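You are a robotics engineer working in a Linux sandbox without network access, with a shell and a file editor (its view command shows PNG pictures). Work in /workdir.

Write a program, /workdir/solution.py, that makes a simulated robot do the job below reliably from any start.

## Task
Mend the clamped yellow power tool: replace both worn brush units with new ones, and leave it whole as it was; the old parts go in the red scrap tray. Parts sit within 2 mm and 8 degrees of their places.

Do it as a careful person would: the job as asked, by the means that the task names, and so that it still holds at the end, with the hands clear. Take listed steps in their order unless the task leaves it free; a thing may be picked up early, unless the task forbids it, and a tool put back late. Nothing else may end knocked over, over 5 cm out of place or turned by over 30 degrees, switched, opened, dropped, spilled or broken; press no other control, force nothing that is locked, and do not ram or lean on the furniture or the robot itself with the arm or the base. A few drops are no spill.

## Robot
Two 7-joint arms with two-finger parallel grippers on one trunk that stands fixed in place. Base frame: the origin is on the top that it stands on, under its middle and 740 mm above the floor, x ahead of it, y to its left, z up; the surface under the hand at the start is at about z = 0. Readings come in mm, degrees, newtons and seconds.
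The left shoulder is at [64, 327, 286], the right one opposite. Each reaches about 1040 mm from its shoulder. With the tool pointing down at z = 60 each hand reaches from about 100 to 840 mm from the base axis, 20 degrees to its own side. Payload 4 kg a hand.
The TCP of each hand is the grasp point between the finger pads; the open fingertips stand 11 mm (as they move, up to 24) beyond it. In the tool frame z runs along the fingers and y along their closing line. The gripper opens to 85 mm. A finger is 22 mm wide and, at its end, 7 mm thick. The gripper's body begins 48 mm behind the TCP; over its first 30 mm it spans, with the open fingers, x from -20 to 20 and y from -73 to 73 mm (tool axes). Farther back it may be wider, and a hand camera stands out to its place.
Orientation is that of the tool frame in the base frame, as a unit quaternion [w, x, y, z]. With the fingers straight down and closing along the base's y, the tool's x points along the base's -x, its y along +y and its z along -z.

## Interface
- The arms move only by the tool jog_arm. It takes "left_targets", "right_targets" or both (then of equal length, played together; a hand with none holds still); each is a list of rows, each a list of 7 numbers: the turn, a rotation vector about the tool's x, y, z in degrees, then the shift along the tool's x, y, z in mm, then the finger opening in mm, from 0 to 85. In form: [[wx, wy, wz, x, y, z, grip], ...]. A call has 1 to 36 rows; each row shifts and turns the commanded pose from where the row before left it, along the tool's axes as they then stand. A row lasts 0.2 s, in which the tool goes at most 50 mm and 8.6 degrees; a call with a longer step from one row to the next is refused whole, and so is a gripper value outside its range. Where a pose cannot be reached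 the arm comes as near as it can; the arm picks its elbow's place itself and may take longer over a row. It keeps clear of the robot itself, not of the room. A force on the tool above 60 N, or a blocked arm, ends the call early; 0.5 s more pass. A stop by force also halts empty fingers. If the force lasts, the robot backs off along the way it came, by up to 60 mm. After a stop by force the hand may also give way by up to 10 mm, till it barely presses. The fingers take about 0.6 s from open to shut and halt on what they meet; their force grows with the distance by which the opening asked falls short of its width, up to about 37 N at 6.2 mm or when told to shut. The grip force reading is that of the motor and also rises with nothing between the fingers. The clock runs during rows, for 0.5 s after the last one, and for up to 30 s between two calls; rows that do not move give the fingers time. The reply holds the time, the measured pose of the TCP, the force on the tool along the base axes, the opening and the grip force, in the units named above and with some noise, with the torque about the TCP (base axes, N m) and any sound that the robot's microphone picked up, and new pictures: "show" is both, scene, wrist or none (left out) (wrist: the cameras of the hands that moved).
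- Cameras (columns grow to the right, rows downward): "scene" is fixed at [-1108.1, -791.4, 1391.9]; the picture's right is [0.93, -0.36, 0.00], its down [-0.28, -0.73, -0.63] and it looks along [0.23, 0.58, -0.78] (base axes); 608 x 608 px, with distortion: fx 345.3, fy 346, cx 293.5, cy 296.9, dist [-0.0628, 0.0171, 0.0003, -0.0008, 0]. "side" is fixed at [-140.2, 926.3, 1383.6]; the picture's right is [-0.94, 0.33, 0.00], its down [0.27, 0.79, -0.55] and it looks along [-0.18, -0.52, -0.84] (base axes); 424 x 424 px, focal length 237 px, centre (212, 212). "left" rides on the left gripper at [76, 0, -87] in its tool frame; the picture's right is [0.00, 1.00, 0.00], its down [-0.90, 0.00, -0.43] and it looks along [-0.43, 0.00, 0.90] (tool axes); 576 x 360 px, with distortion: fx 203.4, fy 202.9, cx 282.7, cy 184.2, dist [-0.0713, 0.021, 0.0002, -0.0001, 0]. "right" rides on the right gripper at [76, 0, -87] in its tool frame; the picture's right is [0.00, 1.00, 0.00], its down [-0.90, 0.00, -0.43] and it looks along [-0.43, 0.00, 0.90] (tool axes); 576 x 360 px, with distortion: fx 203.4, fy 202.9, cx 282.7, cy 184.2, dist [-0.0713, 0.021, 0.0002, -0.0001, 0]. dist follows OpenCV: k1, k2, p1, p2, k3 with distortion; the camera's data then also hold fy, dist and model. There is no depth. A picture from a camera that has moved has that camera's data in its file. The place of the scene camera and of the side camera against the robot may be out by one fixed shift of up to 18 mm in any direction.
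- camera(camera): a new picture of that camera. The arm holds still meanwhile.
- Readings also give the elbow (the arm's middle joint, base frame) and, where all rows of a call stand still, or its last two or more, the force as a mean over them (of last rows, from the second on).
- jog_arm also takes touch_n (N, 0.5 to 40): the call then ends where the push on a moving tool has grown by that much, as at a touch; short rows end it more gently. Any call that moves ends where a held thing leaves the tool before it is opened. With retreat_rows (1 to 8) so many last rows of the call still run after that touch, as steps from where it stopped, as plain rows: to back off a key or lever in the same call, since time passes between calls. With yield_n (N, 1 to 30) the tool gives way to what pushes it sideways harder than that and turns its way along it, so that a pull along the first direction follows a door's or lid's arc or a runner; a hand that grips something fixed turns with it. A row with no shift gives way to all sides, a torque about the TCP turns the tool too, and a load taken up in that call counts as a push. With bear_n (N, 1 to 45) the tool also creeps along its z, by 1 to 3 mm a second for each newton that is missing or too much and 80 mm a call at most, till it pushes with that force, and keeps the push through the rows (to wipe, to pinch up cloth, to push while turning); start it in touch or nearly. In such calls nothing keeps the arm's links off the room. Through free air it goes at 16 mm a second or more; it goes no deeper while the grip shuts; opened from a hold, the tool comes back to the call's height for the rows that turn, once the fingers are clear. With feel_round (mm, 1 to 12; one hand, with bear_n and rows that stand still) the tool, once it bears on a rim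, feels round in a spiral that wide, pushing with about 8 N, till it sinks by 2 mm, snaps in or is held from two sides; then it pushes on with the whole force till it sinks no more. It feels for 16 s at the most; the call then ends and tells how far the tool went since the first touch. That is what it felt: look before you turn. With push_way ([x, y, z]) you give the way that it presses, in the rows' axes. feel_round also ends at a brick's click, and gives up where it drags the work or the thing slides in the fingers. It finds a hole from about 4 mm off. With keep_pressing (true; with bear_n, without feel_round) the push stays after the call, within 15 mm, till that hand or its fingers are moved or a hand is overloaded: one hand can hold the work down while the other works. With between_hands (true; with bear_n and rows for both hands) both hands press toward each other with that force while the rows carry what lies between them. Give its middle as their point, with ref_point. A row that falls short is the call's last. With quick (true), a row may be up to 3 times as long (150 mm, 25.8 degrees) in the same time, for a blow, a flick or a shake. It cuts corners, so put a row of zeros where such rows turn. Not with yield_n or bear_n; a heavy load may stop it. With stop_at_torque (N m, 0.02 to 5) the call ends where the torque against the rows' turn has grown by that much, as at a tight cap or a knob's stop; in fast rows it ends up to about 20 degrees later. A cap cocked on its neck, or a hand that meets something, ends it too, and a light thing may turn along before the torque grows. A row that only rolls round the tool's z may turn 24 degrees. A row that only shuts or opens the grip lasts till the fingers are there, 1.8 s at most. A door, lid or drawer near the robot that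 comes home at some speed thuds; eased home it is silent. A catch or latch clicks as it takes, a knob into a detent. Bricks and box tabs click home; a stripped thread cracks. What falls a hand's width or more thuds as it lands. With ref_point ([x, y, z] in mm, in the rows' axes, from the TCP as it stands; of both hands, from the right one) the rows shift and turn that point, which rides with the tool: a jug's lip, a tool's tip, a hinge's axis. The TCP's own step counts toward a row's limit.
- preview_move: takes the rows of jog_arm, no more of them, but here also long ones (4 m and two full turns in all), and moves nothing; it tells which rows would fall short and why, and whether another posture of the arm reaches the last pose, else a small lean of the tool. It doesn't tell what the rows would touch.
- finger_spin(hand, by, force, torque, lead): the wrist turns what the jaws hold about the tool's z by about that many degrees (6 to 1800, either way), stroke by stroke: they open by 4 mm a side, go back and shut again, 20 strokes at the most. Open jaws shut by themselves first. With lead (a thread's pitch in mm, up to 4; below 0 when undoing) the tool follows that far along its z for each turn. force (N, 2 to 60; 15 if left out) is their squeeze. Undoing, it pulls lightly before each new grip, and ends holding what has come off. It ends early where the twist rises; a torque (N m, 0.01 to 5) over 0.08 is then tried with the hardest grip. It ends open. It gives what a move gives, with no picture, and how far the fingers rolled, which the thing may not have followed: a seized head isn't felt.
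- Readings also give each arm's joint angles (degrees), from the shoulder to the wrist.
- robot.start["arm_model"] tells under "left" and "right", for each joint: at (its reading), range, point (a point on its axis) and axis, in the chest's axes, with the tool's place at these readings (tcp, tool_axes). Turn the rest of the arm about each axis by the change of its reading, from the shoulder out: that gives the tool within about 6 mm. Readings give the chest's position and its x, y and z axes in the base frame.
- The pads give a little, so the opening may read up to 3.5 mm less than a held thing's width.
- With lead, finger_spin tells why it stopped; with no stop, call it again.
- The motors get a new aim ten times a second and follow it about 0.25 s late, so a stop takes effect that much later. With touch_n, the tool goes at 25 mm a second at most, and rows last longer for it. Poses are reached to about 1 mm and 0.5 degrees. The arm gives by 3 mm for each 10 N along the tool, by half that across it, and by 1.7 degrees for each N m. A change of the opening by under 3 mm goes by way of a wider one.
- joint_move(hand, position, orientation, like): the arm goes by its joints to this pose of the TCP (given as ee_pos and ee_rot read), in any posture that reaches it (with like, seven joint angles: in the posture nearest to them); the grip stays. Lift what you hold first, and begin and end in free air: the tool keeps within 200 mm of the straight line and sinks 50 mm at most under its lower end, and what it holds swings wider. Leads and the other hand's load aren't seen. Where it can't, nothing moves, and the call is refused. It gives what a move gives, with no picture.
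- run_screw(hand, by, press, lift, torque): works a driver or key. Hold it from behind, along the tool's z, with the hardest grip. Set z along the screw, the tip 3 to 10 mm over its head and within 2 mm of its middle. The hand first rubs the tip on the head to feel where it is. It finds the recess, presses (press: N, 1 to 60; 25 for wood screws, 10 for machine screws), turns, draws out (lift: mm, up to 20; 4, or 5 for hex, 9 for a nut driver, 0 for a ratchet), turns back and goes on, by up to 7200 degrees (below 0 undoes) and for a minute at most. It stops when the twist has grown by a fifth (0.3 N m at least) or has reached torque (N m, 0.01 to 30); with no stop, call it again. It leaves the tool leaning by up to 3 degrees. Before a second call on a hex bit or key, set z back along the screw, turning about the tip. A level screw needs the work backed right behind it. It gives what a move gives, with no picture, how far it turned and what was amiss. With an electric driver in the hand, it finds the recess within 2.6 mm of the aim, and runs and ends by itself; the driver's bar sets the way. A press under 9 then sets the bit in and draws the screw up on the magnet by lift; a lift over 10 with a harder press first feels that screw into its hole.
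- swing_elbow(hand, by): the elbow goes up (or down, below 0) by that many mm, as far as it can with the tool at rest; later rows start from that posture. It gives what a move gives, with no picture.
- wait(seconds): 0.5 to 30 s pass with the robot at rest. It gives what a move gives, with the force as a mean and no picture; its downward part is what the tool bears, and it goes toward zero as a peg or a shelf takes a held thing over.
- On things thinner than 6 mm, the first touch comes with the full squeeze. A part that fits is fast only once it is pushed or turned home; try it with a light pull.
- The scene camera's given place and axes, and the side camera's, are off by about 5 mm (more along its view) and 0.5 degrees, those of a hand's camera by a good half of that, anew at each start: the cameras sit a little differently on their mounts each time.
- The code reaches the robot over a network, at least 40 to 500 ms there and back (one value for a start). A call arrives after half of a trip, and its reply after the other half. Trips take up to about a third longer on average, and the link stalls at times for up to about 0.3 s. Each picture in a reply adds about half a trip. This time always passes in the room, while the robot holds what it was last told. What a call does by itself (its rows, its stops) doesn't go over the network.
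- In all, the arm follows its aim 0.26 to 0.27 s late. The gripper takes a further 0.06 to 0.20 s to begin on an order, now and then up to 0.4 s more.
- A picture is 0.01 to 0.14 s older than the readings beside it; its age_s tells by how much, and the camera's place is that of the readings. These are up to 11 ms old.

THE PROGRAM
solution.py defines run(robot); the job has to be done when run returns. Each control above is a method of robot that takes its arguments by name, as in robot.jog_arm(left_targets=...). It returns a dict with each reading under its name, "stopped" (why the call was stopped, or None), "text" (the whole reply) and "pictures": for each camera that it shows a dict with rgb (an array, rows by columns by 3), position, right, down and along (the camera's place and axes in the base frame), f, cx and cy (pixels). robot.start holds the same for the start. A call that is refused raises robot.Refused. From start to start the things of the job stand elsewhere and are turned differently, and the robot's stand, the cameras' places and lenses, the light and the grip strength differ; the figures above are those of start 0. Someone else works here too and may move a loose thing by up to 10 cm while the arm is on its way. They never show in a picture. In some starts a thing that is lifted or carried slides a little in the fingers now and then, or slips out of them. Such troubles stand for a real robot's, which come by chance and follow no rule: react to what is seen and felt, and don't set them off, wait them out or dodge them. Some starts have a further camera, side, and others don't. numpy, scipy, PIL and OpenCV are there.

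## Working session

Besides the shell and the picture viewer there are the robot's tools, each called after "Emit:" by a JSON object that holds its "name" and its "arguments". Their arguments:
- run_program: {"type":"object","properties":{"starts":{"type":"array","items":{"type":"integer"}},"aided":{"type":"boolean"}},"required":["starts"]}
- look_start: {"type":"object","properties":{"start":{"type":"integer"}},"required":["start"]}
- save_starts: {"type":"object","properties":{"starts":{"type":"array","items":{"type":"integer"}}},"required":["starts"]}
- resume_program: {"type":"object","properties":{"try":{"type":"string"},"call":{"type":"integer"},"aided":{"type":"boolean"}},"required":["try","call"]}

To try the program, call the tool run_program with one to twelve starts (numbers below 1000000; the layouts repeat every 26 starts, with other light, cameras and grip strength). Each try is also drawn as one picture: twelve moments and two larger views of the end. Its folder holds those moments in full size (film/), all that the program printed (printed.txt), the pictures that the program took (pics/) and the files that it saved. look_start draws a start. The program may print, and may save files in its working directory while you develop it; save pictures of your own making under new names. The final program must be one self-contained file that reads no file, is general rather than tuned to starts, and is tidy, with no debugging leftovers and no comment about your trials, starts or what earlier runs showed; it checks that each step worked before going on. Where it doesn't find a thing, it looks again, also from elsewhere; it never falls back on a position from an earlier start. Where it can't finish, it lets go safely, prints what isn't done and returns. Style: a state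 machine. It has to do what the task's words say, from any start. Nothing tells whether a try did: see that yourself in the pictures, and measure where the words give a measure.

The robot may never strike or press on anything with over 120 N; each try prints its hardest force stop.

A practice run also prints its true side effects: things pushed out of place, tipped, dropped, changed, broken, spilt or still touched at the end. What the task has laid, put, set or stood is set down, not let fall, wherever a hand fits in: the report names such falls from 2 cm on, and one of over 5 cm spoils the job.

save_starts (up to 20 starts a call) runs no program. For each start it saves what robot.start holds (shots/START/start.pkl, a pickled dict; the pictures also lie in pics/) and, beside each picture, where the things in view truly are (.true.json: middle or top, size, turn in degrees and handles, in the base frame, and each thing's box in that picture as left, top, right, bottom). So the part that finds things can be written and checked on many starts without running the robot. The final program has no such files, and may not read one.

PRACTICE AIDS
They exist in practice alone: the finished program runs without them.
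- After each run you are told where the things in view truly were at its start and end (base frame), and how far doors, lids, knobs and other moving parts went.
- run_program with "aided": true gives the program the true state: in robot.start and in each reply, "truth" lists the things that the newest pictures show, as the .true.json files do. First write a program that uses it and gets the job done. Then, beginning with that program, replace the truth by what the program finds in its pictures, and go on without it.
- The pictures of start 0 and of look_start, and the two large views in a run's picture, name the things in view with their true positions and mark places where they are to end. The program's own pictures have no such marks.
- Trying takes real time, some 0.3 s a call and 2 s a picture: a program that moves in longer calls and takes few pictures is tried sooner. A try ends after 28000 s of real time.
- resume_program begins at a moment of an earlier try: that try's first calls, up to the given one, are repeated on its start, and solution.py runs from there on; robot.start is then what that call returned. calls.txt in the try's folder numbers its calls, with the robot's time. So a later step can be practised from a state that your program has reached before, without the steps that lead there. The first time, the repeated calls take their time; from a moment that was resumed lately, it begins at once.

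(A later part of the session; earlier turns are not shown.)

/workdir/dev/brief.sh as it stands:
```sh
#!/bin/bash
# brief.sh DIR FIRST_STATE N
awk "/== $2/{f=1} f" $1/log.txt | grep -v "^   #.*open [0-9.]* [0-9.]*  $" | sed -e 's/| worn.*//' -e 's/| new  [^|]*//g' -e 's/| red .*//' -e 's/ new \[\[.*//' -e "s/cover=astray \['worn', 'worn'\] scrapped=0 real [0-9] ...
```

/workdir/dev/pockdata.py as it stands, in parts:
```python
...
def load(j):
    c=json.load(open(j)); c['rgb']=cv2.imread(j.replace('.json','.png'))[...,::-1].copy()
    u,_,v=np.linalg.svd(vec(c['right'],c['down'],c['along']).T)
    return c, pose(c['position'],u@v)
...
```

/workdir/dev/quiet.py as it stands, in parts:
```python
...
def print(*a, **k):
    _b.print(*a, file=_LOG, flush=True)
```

Emit:
{"name": "run_program", "arguments": {"starts": [600001,600002,600003,600004,600005,600006,600007,600008,600009,600010,500060,6], "aided": true}}

```text
start 600001: the program ran to its end; ended at 415 s after 223 calls; force stops 0; side effects: none; picture: runs/054_start600001/film.png
truly, at the start (base frame, mm): tail cover middle [151.0, 5.0, 68.0], turned -90.0 degrees; scrap tray top [31.0, -210.0, 4.0], turned -93.0 degrees; grinder leaflet middle [428.0, 117.0, 133.0], turned -104.0 degrees; loose mains plug middle [427.0, -160.0, 12.0], turned -90.0 degrees; black mains lead middle [377.0, -194.0, 8.0]
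truly, at the end (base frame, mm): tail cover middle [151.0, 5.0, 68.0], turned -90.0 degrees; worn brush unit middle [52.0, -213.0, 17.0], turned -92.0 degrees; worn brush unit middle [23.0, -216.0, 17.0], turned 88.0 degrees; scrap tray top [31.0, -210.0, 4.0], turned -93.0 degrees; grinder leaflet middle [428.0, 117.0, 133.0], turned -104.0 degrees; spares tray middle [8.0, 127.0, 4.0], turned -64.0 degrees; black mains lead middle [377.0, -194.0, 8.0]; loose mains plug middle [427.0, -160.0, 12.0], turned -90.0 degrees; red scrap tray middle [31.0, -210.0, 11.0], turned -93.0 degrees
cast (1.12, 1, 0.8, 0, 0)
Done: both brush units are new, the worn ones are in the scrap tray and the cover is shut.

start 600002: the program ran to its end; ended at 453 s after 246 calls; force stops 0; side effects: none; picture: runs/054_start600002/film.png
truly, at the start (base frame, mm): tail cover middle [151.0, 5.0, 68.0], turned -90.0 degrees; scrap tray top [31.0, -210.0, 4.0], turned -93.0 degrees; loose mains plug middle [427.0, -160.0, 12.0], turned -90.0 degrees; grinder leaflet middle [421.0, 223.0, 133.0], turned -103.0 degrees; black mains lead middle [377.0, -194.0, 8.0]
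truly, at the end (base frame, mm): tail cover middle [151.0, 5.0, 68.0], turned -90.0 degrees; worn brush unit middle [53.0, -215.0, 17.0], turned -93.0 degrees; worn brush unit middle [23.0, -217.0, 17.0], turned 96.0 degrees; scrap tray top [31.0, -210.0, 4.0], turned -93.0 degrees; grinder leaflet middle [421.0, 223.0, 133.0], turned -103.0 degrees; spares tray middle [29.0, 146.0, 4.0], turned -76.0 degrees; black mains lead middle [377.0, -194.0, 8.0]; loose mains plug middle [427.0, -160.0, 12.0], turned -90.0 degrees; red scrap tray middle [31.0, -210.0, 11.0], turned -93.0 degrees
cast (0.85, 1, 1.2, 0, 0)
set_aside: the tail cover has left the fingers
Done: both brush units are new, the worn ones are in the scrap tray and the cover is shut.

start 600003: the program ran to its end; ended at 381 s after 227 calls; force stops 0; side effects: none; picture: runs/054_start600003/film.png
truly, at the start (base frame, mm): tail cover middle [151.0, 5.0, 68.0], turned -90.0 degrees; scrap tray top [31.0, -210.0, 4.0], turned -93.0 degrees; grinder leaflet middle [439.0, 181.0, 133.0], turned -102.0 degrees; loose mains plug middle [427.0, -160.0, 12.0], turned -90.0 degrees; black mains lead middle [377.0, -194.0, 8.0]
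truly, at the end (base frame, mm): tail cover middle [151.0, 5.0, 68.0], turned -90.0 degrees; worn brush unit middle [53.0, -216.0, 17.0], turned -92.0 degrees; worn brush unit middle [19.0, -215.0, 17.0], turned 89.0 degrees; scrap tray top [31.0, -210.0, 4.0], turned -93.0 degrees; grinder leaflet middle [439.0, 181.0, 133.0], turned -102.0 degrees; black mains lead middle [377.0, -194.0, 8.0]; loose mains plug middle [427.0, -160.0, 12.0], turned -90.0 degrees; spares tray middle [22.0, 187.0, 4.0], turned -74.0 degrees; red scrap tray middle [31.0, -210.0, 11.0], turned -93.0 degrees
cast (0.62, 0.62, 0.62, 0, 2)
Done: both brush units are new, the worn ones are in the scrap tray and the cover is shut.

start 600004: the program ran to its end; ended at 388 s after 226 calls; force stops 0; side effects: none; picture: runs/054_start600004/film.png
truly, at the start (base frame, mm): tail cover middle [151.0, 5.0, 68.0], turned -90.0 degrees; scrap tray top [31.0, -210.0, 4.0], turned -93.0 degrees; grinder leaflet middle [343.0, 188.0, 133.0], turned -87.0 degrees; motor leaflet middle [435.0, 830.0, 133.0], turned -90.0 degrees; stator middle [208.0, 645.0, 33.0], turned -90.0 degrees; loose mains plug middle [427.0, -160.0, 12.0], turned -90.0 degrees; black mains lead middle [377.0, -194.0, 8.0]; fan cowl middle [96.0, 525.0, 21.0], turned -90.0 degrees
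truly, at the end (base frame, mm): tail cover middle [151.0, 5.0, 68.0], turned -90.0 degrees; worn brush unit middle [55.0, -216.0, 17.0], turned -93.0 degrees; worn brush unit middle [17.0, -215.0, 17.0], turned 91.0 degrees; scrap tray top [31.0, -210.0, 4.0], turned -93.0 degrees; motor leaflet middle [435.0, 830.0, 133.0], turned -90.0 degrees; grinder leaflet middle [343.0, 188.0, 133.0], turned -87.0 degrees; stator middle [208.0, 645.0, 33.0], turned -90.0 degrees; black mains lead middle [377.0, -194.0, 8.0]; loose mains plug middle [427.0, -160.0, 12.0], turned -90.0 degrees; fan cowl middle [96.0, 525.0, 21.0], turned -90.0 degrees; spares tray middle [3.0, 206.0, 4.0], turned -80.0 degrees; red scrap tray middle [31.0, -210.0, 11.0], turned -93.0 degrees
cast (1.35, 1.35, 1.35, 0, 0)
Done: both brush units are new, the worn ones are in the scrap tray and the cover is shut.

start 600005: the program ran to its end; ended at 460 s after 224 calls; force stops 0; side effects: none; picture: runs/054_start600005/film.png
truly, at the start (base frame, mm): tail cover middle [151.0, 5.0, 68.0], turned -90.0 degrees; scrap tray top [31.0, -210.0, 4.0], turned -93.0 degrees; grinder leaflet middle [472.0, 106.0, 133.0], turned -97.0 degrees; loose mains plug middle [427.0, -160.0, 12.0], turned -90.0 degrees; black mains lead middle [377.0, -194.0, 8.0]; stator middle [208.0, 645.0, 33.0], turned -90.0 degrees; motor leaflet middle [435.0, 830.0, 133.0], turned -90.0 degrees
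truly, at the end (base frame, mm): tail cover middle [151.0, 5.0, 68.0], turned -90.0 degrees; worn brush unit middle [36.0, -216.0, 11.0], turned -95.0 degrees; worn brush unit middle [16.0, -216.0, 17.0], turned 87.0 degrees; scrap tray top [31.0, -210.0, 4.0], turned -93.0 degrees; grinder leaflet middle [472.0, 106.0, 133.0], turned -97.0 degrees; black mains lead middle [377.0, -194.0, 8.0]; stator middle [208.0, 645.0, 33.0], turned -90.0 degrees; loose mains plug middle [427.0, -160.0, 12.0], turned -90.0 degrees; spares tray middle [23.0, 178.0, 4.0], turned -85.0 degrees; motor leaflet middle [435.0, 830.0, 133.0], turned -90.0 degrees; red scrap tray middle [31.0, -210.0, 11.0], turned -93.0 degrees
cast (1, 1, 1, 0.8, 0)
Done: both brush units are new, the worn ones are in the scrap tray and the cover is shut.

start 600006: the program ran to its end; ended at 732 s after 686 calls; force stops 0; side effects: none; picture: runs/054_start600006/film.png
truly, at the start (base frame, mm): tail cover middle [151.0, 5.0, 68.0], turned -90.0 degrees; scrap tray top [31.0, -210.0, 4.0], turned -93.0 degrees; grinder leaflet middle [425.0, 165.0, 133.0], turned -102.0 degrees; loose mains plug middle [427.0, -160.0, 12.0], turned -90.0 degrees; black mains lead middle [377.0, -194.0, 8.0]
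truly, at the end (base frame, mm): new brush unit middle [13.0, 105.0, 17.0], turned -79.0 degrees; tail cover middle [316.0, -324.0, 12.0], turned -180.0 degrees; worn brush unit middle [53.0, -214.0, 17.0], turned -92.0 degrees; worn brush unit middle [23.0, -214.0, 17.0], turned 88.0 degrees; scrap tray top [31.0, -210.0, 4.0], turned -93.0 degrees; grinder leaflet middle [425.0, 165.0, 133.0], turned -102.0 degrees; spares tray middle [10.0, 127.0, 4.0], turned -75.0 degrees; black mains lead middle [377.0, -194.0, 8.0]; loose mains plug middle [427.0, -160.0, 12.0], turned -90.0 degrees; red scrap tray middle [31.0, -210.0, 11.0], turned -93.0 degrees
cast (1, 1, 1, 0, 6)
fetch_unit: no new brush unit is to be seen
fetch_unit: no new brush unit is to be seen
fetch_unit: row 1 steps farther than a row can; nothing moved
fetch_unit: no new brush unit is to be seen
Not done: 2 new unit(s) not seated; the cover is not shut

start 600007: the program ran to its end; ended at 716 s after 482 calls; force stops 0; side effects: new unit on the floor; picture: runs/054_start600007/film.png
truly, at the start (base frame, mm): tail cover middle [151.0, 5.0, 68.0], turned -90.0 degrees; scrap tray top [31.0, -210.0, 4.0], turned -93.0 degrees; grinder leaflet middle [398.0, 238.0, 133.0], turned -96.0 degrees; stator middle [208.0, 645.0, 33.0], turned -90.0 degrees; loose mains plug middle [427.0, -160.0, 12.0], turned -90.0 degrees; motor leaflet middle [435.0, 830.0, 133.0], turned -90.0 degrees; black mains lead middle [377.0, -194.0, 8.0]; fan cowl middle [96.0, 525.0, 21.0], turned -90.0 degrees
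truly, at the end (base frame, mm): new brush unit middle [169.0, 17.0, 59.0], turned -90.0 degrees; tail cover middle [317.0, -324.0, 12.0], turned -180.0 degrees; worn brush unit middle [57.0, -214.0, 17.0], turned -99.0 degrees; worn brush unit middle [33.0, -213.0, 11.0], turned 88.0 degrees; scrap tray top [31.0, -210.0, 4.0], turned -93.0 degrees; battery cell middle [224.0, -428.0, 14.0], turned 0.0 degrees; battery cell middle [224.0, -467.0, 14.0], turned 0.0 degrees; grinder leaflet middle [398.0, 238.0, 133.0], turned -96.0 degrees; battery cell middle [138.0, -428.0, 14.0], turned 180.0 degrees; battery cell middle [224.0, -506.0, 14.0], turned 180.0 degrees; battery cell middle [138.0, -467.0, 14.0], turned 180.0 degrees; cell rack middle [181.0, -505.0, 4.0], turned -90.0 degrees; battery cell middle [138.0, -506.0, 14.0], turned 0.0 degrees; battery cell middle [224.0, -545.0, 14.0], turned 0.0 degrees; battery cell middle [138.0, -545.0, 14.0], turned 0.0 degrees; stator middle [208.0, 645.0, 33.0], turned -90.0 degrees
cast (0.8, 0.7, 0.55, 0.5, 3)
seat_unit: the new brush unit has left the fingers
fetch_unit: no new brush unit is to be seen
fetch_unit: no new brush unit is to be seen
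fetch_unit: no new brush unit is to be seen
Not done: 1 new unit(s) not seated; the cover is not shut

start 600008: the program ran to its end; ended at 383 s after 222 calls; force stops 0; side effects: none; picture: runs/054_start600008/film.png
truly, at the start (base frame, mm): tail cover middle [151.0, 5.0, 68.0], turned -90.0 degrees; scrap tray top [31.0, -210.0, 4.0], turned -93.0 degrees; grinder leaflet middle [367.0, 96.0, 133.0], turned -90.0 degrees; loose mains plug middle [427.0, -160.0, 12.0], turned -90.0 degrees; black mains lead middle [377.0, -194.0, 8.0]
truly, at the end (base frame, mm): tail cover middle [151.0, 5.0, 68.0], turned -90.0 degrees; worn brush unit middle [49.0, -215.0, 17.0], turned -92.0 degrees; worn brush unit middle [19.0, -214.0, 17.0], turned 89.0 degrees; scrap tray top [31.0, -210.0, 4.0], turned -93.0 degrees; grinder leaflet middle [367.0, 96.0, 133.0], turned -90.0 degrees; spares tray middle [21.0, 137.0, 4.0], turned -66.0 degrees; black mains lead middle [377.0, -194.0, 8.0]; loose mains plug middle [427.0, -160.0, 12.0], turned -90.0 degrees; red scrap tray middle [31.0, -210.0, 11.0], turned -93.0 degrees
cast (1.1, 1.25, 1.45, 0.5, 3)
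Done: both brush units are new, the worn ones are in the scrap tray and the cover is shut.

start 600009: the program ran to its end; ended at 378 s after 222 calls; force stops 0; side effects: none; picture: runs/054_start600009/film.png
truly, at the start (base frame, mm): tail cover middle [151.0, 5.0, 68.0], turned -90.0 degrees; scrap tray top [31.0, -210.0, 4.0], turned -93.0 degrees; grinder leaflet middle [401.0, 116.0, 133.0], turned -71.0 degrees; loose mains plug middle [427.0, -160.0, 12.0], turned -90.0 degrees; black mains lead middle [377.0, -194.0, 8.0]; stator middle [208.0, 645.0, 33.0], turned -90.0 degrees
truly, at the end (base frame, mm): tail cover middle [151.0, 5.0, 68.0], turned -90.0 degrees; worn brush unit middle [52.0, -214.0, 17.0], turned -92.0 degrees; worn brush unit middle [22.0, -216.0, 17.0], turned 89.0 degrees; scrap tray top [31.0, -210.0, 4.0], turned -93.0 degrees; grinder leaflet middle [401.0, 116.0, 133.0], turned -71.0 degrees; spares tray middle [6.0, 142.0, 4.0], turned -96.0 degrees; black mains lead middle [377.0, -194.0, 8.0]; loose mains plug middle [427.0, -160.0, 12.0], turned -90.0 degrees; stator middle [208.0, 645.0, 33.0], turned -90.0 degrees; red scrap tray middle [31.0, -210.0, 11.0], turned -93.0 degrees
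cast (0.92, 1.1, 0.92, 0, 0)
Done: both brush units are new, the worn ones are in the scrap tray and the cover is shut.

start 600010: the program ran to its end; ended at 403 s after 228 calls; force stops 0; side effects: none; picture: runs/054_start600010/film.png
truly, at the start (base frame, mm): tail cover middle [151.0, 5.0, 68.0], turned -90.0 degrees; scrap tray top [31.0, -210.0, 4.0], turned -93.0 degrees; grinder leaflet middle [434.0, 112.0, 133.0], turned -81.0 degrees; loose mains plug middle [427.0, -160.0, 12.0], turned -90.0 degrees; black mains lead middle [377.0, -194.0, 8.0]; motor leaflet middle [435.0, 830.0, 133.0], turned -90.0 degrees; stator middle [208.0, 645.0, 33.0], turned -90.0 degrees
truly, at the end (base frame, mm): tail cover middle [151.0, 5.0, 68.0], turned -90.0 degrees; worn brush unit middle [50.0, -214.0, 17.0], turned -93.0 degrees; worn brush unit middle [19.0, -213.0, 17.0], turned 84.0 degrees; scrap tray top [31.0, -210.0, 4.0], turned -93.0 degrees; grinder leaflet middle [434.0, 112.0, 133.0], turned -81.0 degrees; black mains lead middle [377.0, -194.0, 8.0]; loose mains plug middle [427.0, -160.0, 12.0], turned -90.0 degrees; spares tray middle [12.0, 196.0, 4.0], turned -59.0 degrees; red scrap tray middle [31.0, -210.0, 11.0], turned -93.0 degrees; motor leaflet middle [435.0, 830.0, 133.0], turned -90.0 degrees; stator middle [208.0, 645.0, 33.0], turned -90.0 degrees
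cast (1.08, 0.9, 1.08, 0, 0)
Done: both brush units are new, the worn ones are in the scrap tray and the cover is shut.

start 500060: the program ran to its end; ended at 403 s after 223 calls; force stops 0; side effects: none; picture: runs/054_start500060/film.png
truly, at the start (base frame, mm): tail cover middle [151.0, 5.0, 68.0], turned -90.0 degrees; scrap tray top [31.0, -210.0, 4.0], turned -93.0 degrees; grinder leaflet middle [343.0, 188.0, 133.0], turned -87.0 degrees; stator middle [208.0, 645.0, 33.0], turned -90.0 degrees; loose mains plug middle [427.0, -160.0, 12.0], turned -90.0 degrees; motor leaflet middle [435.0, 830.0, 133.0], turned -90.0 degrees; black mains lead middle [377.0, -194.0, 8.0]; fan cowl middle [96.0, 525.0, 21.0], turned -90.0 degrees
truly, at the end (base frame, mm): tail cover middle [151.0, 5.0, 68.0], turned -90.0 degrees; worn brush unit middle [50.0, -214.0, 17.0], turned -93.0 degrees; scrap tray top [31.0, -210.0, 4.0], turned -93.0 degrees; grinder leaflet middle [343.0, 188.0, 133.0], turned -87.0 degrees; stator middle [208.0, 645.0, 33.0], turned -90.0 degrees; black mains lead middle [377.0, -194.0, 8.0]; loose mains plug middle [427.0, -160.0, 12.0], turned -90.0 degrees; motor leaflet middle [435.0, 830.0, 133.0], turned -90.0 degrees; fan cowl middle [96.0, 525.0, 21.0], turned -90.0 degrees; spares tray middle [3.0, 206.0, 4.0], turned -80.0 degrees; red scrap tray middle [31.0, -210.0, 11.0], turned -93.0 degrees
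Done: both brush units are new, the worn ones are in the scrap tray and the cover is shut.

start 6: the program ran to its end; ended at 646 s after 388 calls; force stops 0; side effects: none; picture: runs/054_start6/film.png
truly, at the start (base frame, mm): tail cover middle [151.0, 5.0, 68.0], turned -90.0 degrees; scrap tray top [31.0, -210.0, 4.0], turned -93.0 degrees; grinder leaflet middle [367.0, 96.0, 133.0], turned -90.0 degrees; loose mains plug middle [427.0, -160.0, 12.0], turned -90.0 degrees; black mains lead middle [377.0, -194.0, 8.0]
truly, at the end (base frame, mm): tail cover middle [151.0, 5.0, 68.0], turned -90.0 degrees; worn brush unit middle [51.0, -220.0, 17.0], turned -91.0 degrees; worn brush unit middle [22.0, -218.0, 17.0], turned 89.0 degrees; scrap tray top [31.0, -210.0, 4.0], turned -93.0 degrees; grinder leaflet middle [367.0, 96.0, 133.0], turned -90.0 degrees; spares tray middle [21.0, 137.0, 4.0], turned -66.0 degrees; black mains lead middle [377.0, -194.0, 8.0]; loose mains plug middle [427.0, -160.0, 12.0], turned -90.0 degrees; red scrap tray middle [31.0, -210.0, 11.0], turned -93.0 degrees
fetch_cover: the tail cover is not where it was seen
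Done: both brush units are new, the worn ones are in the scrap tray and the cover is shut.
```

```bash
cd /workdir; echo "--- 600007"; grep -n "^==" runs/054_start600007/log.txt | cut -c1-150; grep -B14 -A12 "the held" runs/054_start600007/log.txt | sed -e 's/| worn[^|]*//g' -e 's/| red .*//' | cut -c1-200; echo "--- 600006"; grep -n "^==" runs/054_start600006/log.txt | cut -c1-170;  dev/brief.sh runs/054_start600006 survey 28
```

```text
--- 600007
2:== find_grinder cover=shut ['worn', 'worn'] scrapped=0 real 0 
10:== survey cover=shut ['worn', 'worn'] scrapped=0 real 12 
41:== open_cover cover=shut ['worn', 'worn'] scrapped=0 real 113 new [[1,222],[7,177]] scra[[32,-213]]
51:== set_aside cover=astray ['worn', 'worn'] scrapped=0 real 146 new [[1,222],[7,177]] scra[[32,-213]]
58:== check_pockets cover=parked ['worn', 'worn'] scrapped=0 real 167 tail[[318,-324]] new [[1,222],[7,177]] scra[[32,-213]]
64:== pull_unit cover=parked ['worn', 'worn'] scrapped=0 real 175 tail[[318,-324]] new [[1,222],[7,177]] scra[[32,-213]]
72:== scrap_unit cover=parked ['empty', 'worn'] scrapped=0 real 194 tail[[318,-324]] new [[1,222],[7,177]] scra[[32,-213]]
84:== check_tray cover=parked ['empty', 'worn'] scrapped=0 real 219 tail[[318,-324]] new [[1,222],[7,177]] scra[[31,-207]]
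90:== check_pockets cover=parked ['empty', 'worn'] scrapped=1 real 225 tail[[318,-324]] new [[1,222],[7,177]] scra[[32,-213]]
96:== pull_unit cover=parked ['empty', 'worn'] scrapped=1 real 232 tail[[318,-324]] new [[1,222],[7,177]] scra[[32,-213]]
104:== scrap_unit cover=parked ['empty', 'empty'] scrapped=1 real 248 tail[[318,-324]] new [[1,222],[7,177]] scra[[32,-213]]
116:== check_tray cover=parked ['empty', 'empty'] scrapped=1 real 275 tail[[318,-324]] new [[1,222],[7,177]] scra[[31,-208]]
122:== check_pockets cover=parked ['empty', 'empty'] scrapped=2 real 281 tail[[318,-324]] new [[1,222],[7,177]] scra[[31,-208]]
128:== fetch_unit cover=parked ['empty', 'empty'] scrapped=2 real 289 tail[[318,-324]] new [[1,222],[7,177]] scra[[31,-208]]
147:== seat_unit cover=parked ['empty', 'empty'] scrapped=2 real 327 tail[[318,-324]] new [[7,221]] scra[[31,-208]]
160:== press_unit cover=parked ['loose', 'empty'] scrapped=2 real 360 tail[[318,-324]] new [[7,221]] scra[[31,-208]]
168:== check_pockets cover=parked ['new', 'empty'] scrapped=2 real 373 tail[[318,-324]] new [[7,221]] scra[[31,-208]]
174:== fetch_unit cover=parked ['new', 'empty'] scrapped=2 real 381 tail[[318,-324]] new [[7,221]] scra[[31,-208]]
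193:== seat_unit cover=parked ['new', 'empty'] scrapped=2 real 418 tail[[318,-324]] scra[[31,-208]]
197:== check_pockets cover=parked ['new', 'empty'] scrapped=2 real 428 tail[[318,-324]] new [[119,66]] scra[[31,-208]]
203:== fetch_unit cover=parked ['new', 'empty'] scrapped=2 real 434 tail[[318,-324]] new [[119,66]] scra[[31,-208]]
269:== fetch_unit cover=parked ['new', 'empty'] scrapped=2 real 731 tail[[318,-324]] scra[[31,-208]]
319:== fetch_unit cover=parked ['new', 'empty'] scrapped=2 real 875 tail[[318,-324]] scra[[31,-208]]
367:== fetch_unit cover=parked ['new', 'empty'] scrapped=2 real 1090 tail[[318,-324]] scra[[31,-208]]
   #156 t285 n9 {'touch_n': 8} [  9.  221.8  61.1] yaw -165.1 z[ 0.  0. -1.] f [-0.2, -0.3, 0.8] open 31.7 0.1  
   look 23 | new  [4.0, 220.0, 17.0] y-75.0 t0 | tail [317.0, -324.0, 12.0] y-180.0 t0 
      match new brush unit 0.78 [  6.9 220.8  24.5] yaw -160.0 z[0. 0. 1.]
      fit 2v [  3.5 219.3  31.6] yaw -164.9 z[0. 0. 1.] q 0.80 moved [3.8 0.3 7.1]
   #158 t289 n3  [  5.2 220.9  67. ] yaw -165.1 z[ 0.  0. -1.] f [-0.2, 0.2, -0.3] open 31.7 0.0  
   #159 t291 n6 {'touch_n': 4} [  5.3 219.8  47. ] yaw -165.1 z[ 0.  0. -1.] f [-1.2, 0.1, -0.5] open 31.7 0.1  
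   look 24 | new  [4.0, 220.0, 17.0] y-75.0 t0 | tail [317.0, -324.0, 12.0] y-180.0 t0 
      fit 1v [  3.5 219.9  31.6] yaw -164.3 z[0. 0. 1.] q 0.74 moved [-0.2 -0.6  0. ]
   #161 t293 n3  [  4.9 220.1  47.9] yaw -165.1 z[ 0.  0. -1.] f [0.0, 0.3, 0.4] open 15.9 34.5  
   #162 t294 n2  [  4.9 220.   47.9] yaw -165.1 z[ 0.  0. -1.] f [0.1, 0.2, 1.4] open 15.9 34.1  
   #163 t296 n5  [  5.  219.9  61.2] yaw -165.1 z[ 0.  0. -1.] f [-0.1, -0.1, -0.2] open 15.9 35.0  
== seat_unit cover=parked ['new', 'empty'] scrapped=2 real 418 tail[[318,-324]] scra[[31,-208]]
      previews refused 2 right hand would fall short: row 15, 16, 17, 18, 19 (row 15: joint 6, 7 at its end (1 is at the shoulder); short by 7.0 mm and 6.0 degrees; another posture of t
   #167 t299 n7  [  5.8 219.5 146.6] yaw -165.1 z[-0. -0. -1.] f [0.0, -0.8, 0.0] open 15.9 34.7  
   #168 t303 n29  [116.5  64.1 146.5] yaw 45.2 z[-0.  0. -1.] f [0.7, -0.1, 0.5] open 5.9 0.1 stopped in row 21 (right hand): the held heard: thud
== check_pockets cover=parked ['new', 'empty'] scrapped=2 real 428 tail[[318,-324]] new [[119,66]] scra[[31,-208]]
   #170 t305 n2  [116.   64.4 149.4] yaw 45.4 z[-0.  0. -1.] f [0.1, -1.1, 0.6] open 5.9 0.0  
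   #171 t308 n10  [150.1 -29.7 151. ] yaw 90.2 z[-0.  0. -1.] f [0.7, -0.4, -0.2] open 5.9 0.1  
   look 25 | new  [169.0, 17.0, 59.0] y-90.0 t0 | tail [317.0, -324.0, 12.0] y-180.0 t0 
      content new
      content empty
== fetch_unit cover=parked ['new', 'empty'] scrapped=2 real 434 tail[[318,-324]] new [[119,66]] scra[[31,-208]]
   #174 t312 n16  [153.3  66.4 151.3] yaw -179.9 z[-0.  0. -1.] f [-0.2, -0.2, -0.4] open 5.9 0.0  
   #175 t314 n5 {'touch_n': 8} [153.5  67.4 134.2] yaw -179.9 z[-0. -0. -1.] f [0.6, -0.5, -0.3] open 5.9 0.0  
   look 26 | new  [169.0, 17.0, 59.0] y-90.0 t0 | tail [317.0, -324.0, 12.0] y-180.0 t0 
      match new brush unit 
      match new brush unit 
--- 600006
2:== find_grinder cover=shut ['worn', 'worn'] scrapped=0 real 0 
10:== survey cover=shut ['worn', 'worn'] scrapped=0 real 11 
41:== open_cover cover=shut ['worn', 'worn'] scrapped=0 real 98 scra[[28,-212]]
51:== set_aside cover=astray ['worn', 'worn'] scrapped=0 real 131 scra[[28,-212]]
58:== check_pockets cover=parked ['worn', 'worn'] scrapped=0 real 151 tail[[318,-324]] scra[[28,-212]]
64:== pull_unit cover=parked ['worn', 'worn'] scrapped=0 real 158 tail[[318,-324]] scra[[28,-212]]
72:== scrap_unit cover=parked ['empty', 'worn'] scrapped=0 real 170 tail[[318,-324]] scra[[28,-212]]
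84:== check_tray cover=parked ['empty', 'worn'] scrapped=0 real 195 tail[[318,-324]] scra[[33,-207]]
90:== check_pockets cover=parked ['empty', 'worn'] scrapped=1 real 199 tail[[318,-324]] scra[[33,-207]]
96:== pull_unit cover=parked ['empty', 'worn'] scrapped=1 real 206 tail[[318,-324]] scra[[33,-207]]
104:== scrap_unit cover=parked ['empty', 'empty'] scrapped=1 real 220 tail[[318,-324]] scra[[33,-207]]
116:== check_tray cover=parked ['empty', 'empty'] scrapped=1 real 247 tail[[318,-324]] scra[[33,-207]]
122:== check_pockets cover=parked ['empty', 'empty'] scrapped=2 real 253 tail[[318,-324]] scra[[34,-213]]
128:== fetch_unit cover=parked ['empty', 'empty'] scrapped=2 real 259 tail[[318,-324]] scra[[34,-213]]
202:== fetch_unit cover=parked ['empty', 'empty'] scrapped=2 real 605 tail[[318,-324]] scra[[34,-213]]
257:== fetch_unit cover=parked ['empty', 'empty'] scrapped=2 real 870 tail[[318,-324]] scra[[34,-213]]
297:== fetch_unit cover=parked ['empty', 'empty'] scrapped=2 real 1043 tail[[318,-324]] scra[[34,-213]]
367:== fetch_unit cover=parked ['empty', 'empty'] scrapped=2 real 1343 tail[[318,-324]] scra[[34,-213]]
== survey cover=shut ['worn', 'worn'] scrapped=0 real 11 
   look 2 | tail [151.0, 5.0, 68.0] y-90.0 t0 
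   look 3 | tail [151.0, 5.0, 68.0] y-90.0 t0 
   look 4 | tail [151.0, 5.0, 68.0] y-90.0 t0 
   look 5 | tail [151.0, 5.0, 68.0] y-90.0 t0 
   look 6 | tail [151.0, 5.0, 68.0] y-90.0 t0 
   look 7 | tail [151.0, 5.0, 68.0] y-90.0 t0 
   look 8 | tail [151.0, 5.0, 68.0] y-90.0 t0 
      calibrate 1849
      fit 7v [151.1   5.7  82.3] yaw 90.0 z[0. 0. 1.] q 0.96 moved [2.8 0.5 0. ]
      scan new brush unit 0.60 [483. 322.] | 0.59 [108.  94.] | 0.58 [409. 320.] | 0.54 [119.  10.] | 0.53 [130. 111.] | 0.53 [120.  36.]
      scan new brush unit 0.57 [  3. 146.] | 0.57 [158. 136.] | 0.52 [111. 146.] | 0.50 [187. 102.]
      scan new brush unit 0.67 [186.  90.]
      suggested new brush unit
      scan scrap tray 
      scan scrap tray 0.75 [  28. -211.]
      scan scrap tray 0.77 [  28. -212.]
      suggested scrap tray [  28. -212.]
== open_cover cover=shut ['worn', 'worn'] scrapped=0 real 98 scra[[28,-212]]
   look 9 | tail [151.0, 5.0, 68.0] y-90.0 t0 
      fit 1v [150.9   6.3  82.6] yaw 89.7 z[ 0.01 -0.01  1.  ] q 0.87 moved [1.  0.1 0.3]
   #42 t77 n6  [151.1   6.   92.5] yaw 89.8 z[-0.  0. -1.] f [0.1, -0.4, -0.1] open 57.8 30.9  heard: pop
== set_aside  scra[[28,-212]]
   #48 t91 n21 {'touch_n': 3} [ 316.7 -324.    22.9] yaw 0.3 z[-0.   -0.02 -1.  ] f [-0.1, -0.1, 0.0] open 57.8 30.4 stopped in row 14 (right hand): the forc 
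== check_pockets cover=parked ['worn', 'worn'] scrapped=0 real 151 tail[[318,-324]] scra[[28,-212]]
   look 10 | tail [316.0, -324.0, 12.0] y-180.0 t0 
      content worn
      content worn
```

```bash
cd /workdir; grep -n "^==" runs/054_start6/log.txt | cut -c1-170 | tail -12; awk '/== fetch_cover/{f=1} f' runs/054_start6/log.txt | grep -v "^   #.*open [0-9.]* [0-9.]*  $" | sed -e 's/| worn[^|]*//g' -e 's/| new [^|]*//g' -e 's/| red .*//' | cut -c1-190 | head -60
```

```text
177:== check_pockets cover=parked ['new', 'empty'] scrapped=2 real 591 tail[[342,-348]] new [[15,154]] scra[[31,-208]]
183:== fetch_unit cover=parked ['new', 'empty'] scrapped=2 real 599 tail[[342,-348]] new [[15,154]] scra[[31,-208]]
201:== seat_unit cover=parked ['new', 'empty'] scrapped=2 real 637 tail[[342,-348]] scra[[31,-208]]
215:== press_unit cover=parked ['new', 'loose'] scrapped=2 real 691 tail[[342,-348]] scra[[31,-208]]
223:== check_pockets cover=parked ['new', 'new'] scrapped=2 real 702 tail[[342,-348]] scra[[31,-208]]
229:== fetch_cover cover=parked ['new', 'new'] scrapped=2 real 710 tail[[342,-348]] scra[[31,-208]]
240:== fetch_cover cover=astray ['new', 'new'] scrapped=2 real 730 tail[[339,-348]] scra[[31,-208]]
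268:== set_aside cover=astray ['new', 'new'] scrapped=2 real 777 scra[[31,-208]]
277:== fetch_cover cover=parked ['new', 'new'] scrapped=2 real 813 tail[[246,-252]] scra[[31,-208]]
297:== close_cover cover=astray ['new', 'new'] scrapped=2 real 845 scra[[31,-208]]
308:== press_cover cover=on ['new', 'new'] scrapped=2 real 868 tail[[151,5]] scra[[31,-208]]
320:== end cover=shut ['new', 'new'] scrapped=2 real 886 tail[[151,5]] scra[[31,-208]]
== fetch_cover cover=parked ['new', 'new'] scrapped=2 real 710 tail[[342,-348]] scra[[31,-208]]
   look 29 | tail [342.0, -349.0, 12.0] y-90.0 t0 
      match tail cover 0.85 [ 338.6 -348.    26.3] yaw 90.0 z[0. 0. 1.]
   look 30 | tail [246.0, -351.0, 12.0] y-84.0 t0 
      match tail cover 
== fetch_cover cover=astray ['new', 'new'] scrapped=2 real 730 tail[[339,-348]] scra[[31,-208]]
   look 31 | tail [246.0, -351.0, 12.0] y-84.0 t0 
      match tail cover 
      match tail cover 
   look 32 | tail [246.0, -351.0, 12.0] y-84.0 t0
      scan tail cover 0.82 [ 248. -351.]
      suggested tail cover [ 248. -351.]
   look 33 | tail [246.0, -351.0, 12.0] y-84.0 t0 
      match tail cover 0.78 [ 247.6 -350.9   26.3] yaw 90.0 z[0. 0. 1.]
   look 34 | tail [246.0, -351.0, 12.0] y-84.0 t0 
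      match tail cover 0.82 [ 247.6 -350.9   26.3] yaw 100.0 z[0. 0. 1.]
      fit 2v [ 245.5 -349.8   26.8] yaw 96.3 z[0. 0. 1.] q 0.99 moved [1.4 1.9 0.5]
   look 35 | tail [246.0, -351.0, 12.0] y-84.0 t0 
      fit 1v [ 245.4 -349.8   26.8] yaw 96.2 z[0. 0. 1.] q 0.98 moved [0.1 0.  0. ]
== set_aside cover=astray ['new', 'new'] scrapped=2 real 777 scra[[31,-208]]
      previews refused 6 right hand would fall short: row 2, 3, 4, 5, 6, 7, 8, 9, 10, 11, 12, 13, 14, 15, 16, 17, 18 (row 2: joint 6, 7 at its end (1 is at the shoulder); short by 9.0 m
   #343 t563 n20 {'touch_n': 3} [ 246.3 -242.2   24. ] yaw -90.0 z[ 0.   -0.71 -0.71] f [-0.9, -0.7, 0.6] open 58.2 20.7 stopped in row 14 (right hand): the forc 
== fetch_cover cover=parked ['new', 'new'] scrapped=2 real 813 tail[[246,-252]] scra[[31,-208]]
   look 36 | tail [246.0, -254.0, 12.0] y-90.0 t0 
      match tail cover 0.87 [ 246.  -252.    26.3] yaw 90.0 z[0. 0. 1.]
      previews refused 2 right hand would fall short: row 16, 18, 19 (row 16: joint 4 at its end (1 is at the shoulder); short by 3.0 mm and 3.0 degrees; no clear posture reaches the la
   look 37 | tail [246.0, -254.0, 12.0] y-90.0 t0 
      match tail cover 0.83 [ 246.  -252.    26.3] yaw 90.0 z[0. 0. 1.]
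      fit 2v [ 246.5 -252.3   26.5] yaw 90.3 z[0. 0. 1.] q 0.98 moved [-0.3 -0.5  0.2]
   look 38 | tail [246.0, -254.0, 12.0] y-90.0 t0 
      fit 1v [ 246.7 -252.7   26.5] yaw 90.1 z[0. 0. 1.] q 0.95 moved [-0.5 -0.2  0. ]
== close_cover cover=astray ['new', 'new'] scrapped=2 real 845 scra[[31,-208]]
   look 39 | tail [151.0, 0.0, 110.0] y-90.0 t1 
      fit 1v [151.    2.3 125.1] yaw 89.7 z[ 0.   -0.02  1.  ] q 0.93 moved [ 0.9 -0.1  1.2]
   #371 t614 n11 {'touch_n': 15} [151.1   6.7  78.2] yaw 90.0 z[ 0.   -0.21 -0.98] f [-1.6, 1.6, 1.0] open 58.1 21.2 stopped in row 11 (right hand): the forc heard: snap
== press_cover cover=on ['new', 'new'] scrapped=2 real 868 tail[[151,5]] scra[[31,-208]]
   #379 t629 n12 {'touch_n': 17} [151.6   5.9 104.3] yaw 90.2 z[-0. -0. -1.] f [-0.4, -0.3, 1.5] open 0.1 11.3 stopped in row 12 (right hand): the forc 
      proud 0.21
   look 40 | tail [151.0, 5.0, 68.0] y-90.0 t0 
      fit 1v [151.    5.7  82.4] yaw 90.1 z[0. 0. 1.] q 0.97 moved [0.2 0.1 0. ]
== end cover=shut ['new', 'new'] scrapped=2 real 886 tail[[151,5]] scra[[31,-208]]
```

```bash
cd /workdir; sed -n 288,297p runs/054_start600006/log.txt | sed -e 's/| .*//' | cut -c1-200; cat > tmp/t4.py <<'E'
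import glob, cv2, numpy as np, pickle
def grain(im):
    d=cv2.filter2D(im[:180].astype(np.float32),-1,np.outer((1,-2,1),(1,-2,1))/6.)
    return np.mean(np.abs(d)[np.abs(d)<=np.percentile(np.abs(d),90)])/0.657
out=[]
for d in sorted(glob.glob('/workdir/runs/04[1-8]_start*')+glob.glob('/workdir/shots/*')):
    f=d+'/pics/000_right.png'
    fs=glob.glob(d+'/pics/*right.png')
    if fs:
        im=cv2.imread(sorted(fs)[0]); out.append((round(float(grain(im)),2),round(float(np.median(im[:180,:,0]))),d.split('/')[-1]))
out.sort(); print(len(out),out[:3],out[len(out)//2],out[-8:])
L=pickle.load(open('/workdir/runs/054_start600006/log.pkl','rb')); print(grain(L[0]['pic']['rgb']))
E
python3 tmp/t4.py
```

```text
      suggested new brush unit [ -6. -12.] [ -6. -33.] [-5. 11.]
      previews refused 48 right hand would fall short: row 9, 10, 11, 12, 13, 14, 15, 16, 17, 18, 19 (row 9: the arm would meet the robot's body; short by 11.0 mm and 12.0 degrees; no cl
   #487 t552 n27  [ 74.1 -56.8 214.9] yaw -177.9 z[-0.26  0.27 -0.93] f [-0.1, -0.5, 0.2] open 85.0 0.0  
   #488 t556 n14 {'touch_n': 8} [ 74.2 -56.6 151.9] yaw -177.9 z[-0.27  0.26 -0.93] f [0.4, 0.6, -0.5] open 85.0 0.0  
   look 48 
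      match new brush unit 
      match new brush unit 
      previews refused 19 right hand would fall short: row 1, 2, 3, 4, 5, 6, 7, 8, 9, 10, 11, 12, 13, 14, 15, 16, 17, 18, 19 (row 1: joint 4 at its end (1 is at the shoulder); short by 2
   #510 t564 n36  [ 67.4 -63.  153.3] yaw -86.6 z[-0.17  0.26 -0.95] f [0.7, -0.3, -0.5] open 85.0 0.1  
== fetch_unit cover=parked ['empty', 'empty'] scrapped=2 real 1043 tail[[318,-324]] scra[[34,-213]]
109 [(0.69, 91, '600012'), (0.7, 74, '044_start271113'), (0.7, 82, '600011')] (0.81, 112, '045_start300015') [(1.05, 99, '045_start377782'), (1.05, 99, '046_start377782'), (1.06, 114, '041_start161234'), (1.07, 108, '13'), (1.1, 94, '048_start500303'), (1.19, 87, '041_start117890'), (1.28, 199, '043_start6'), (1.28, 199, '6')]
6.1747093
```

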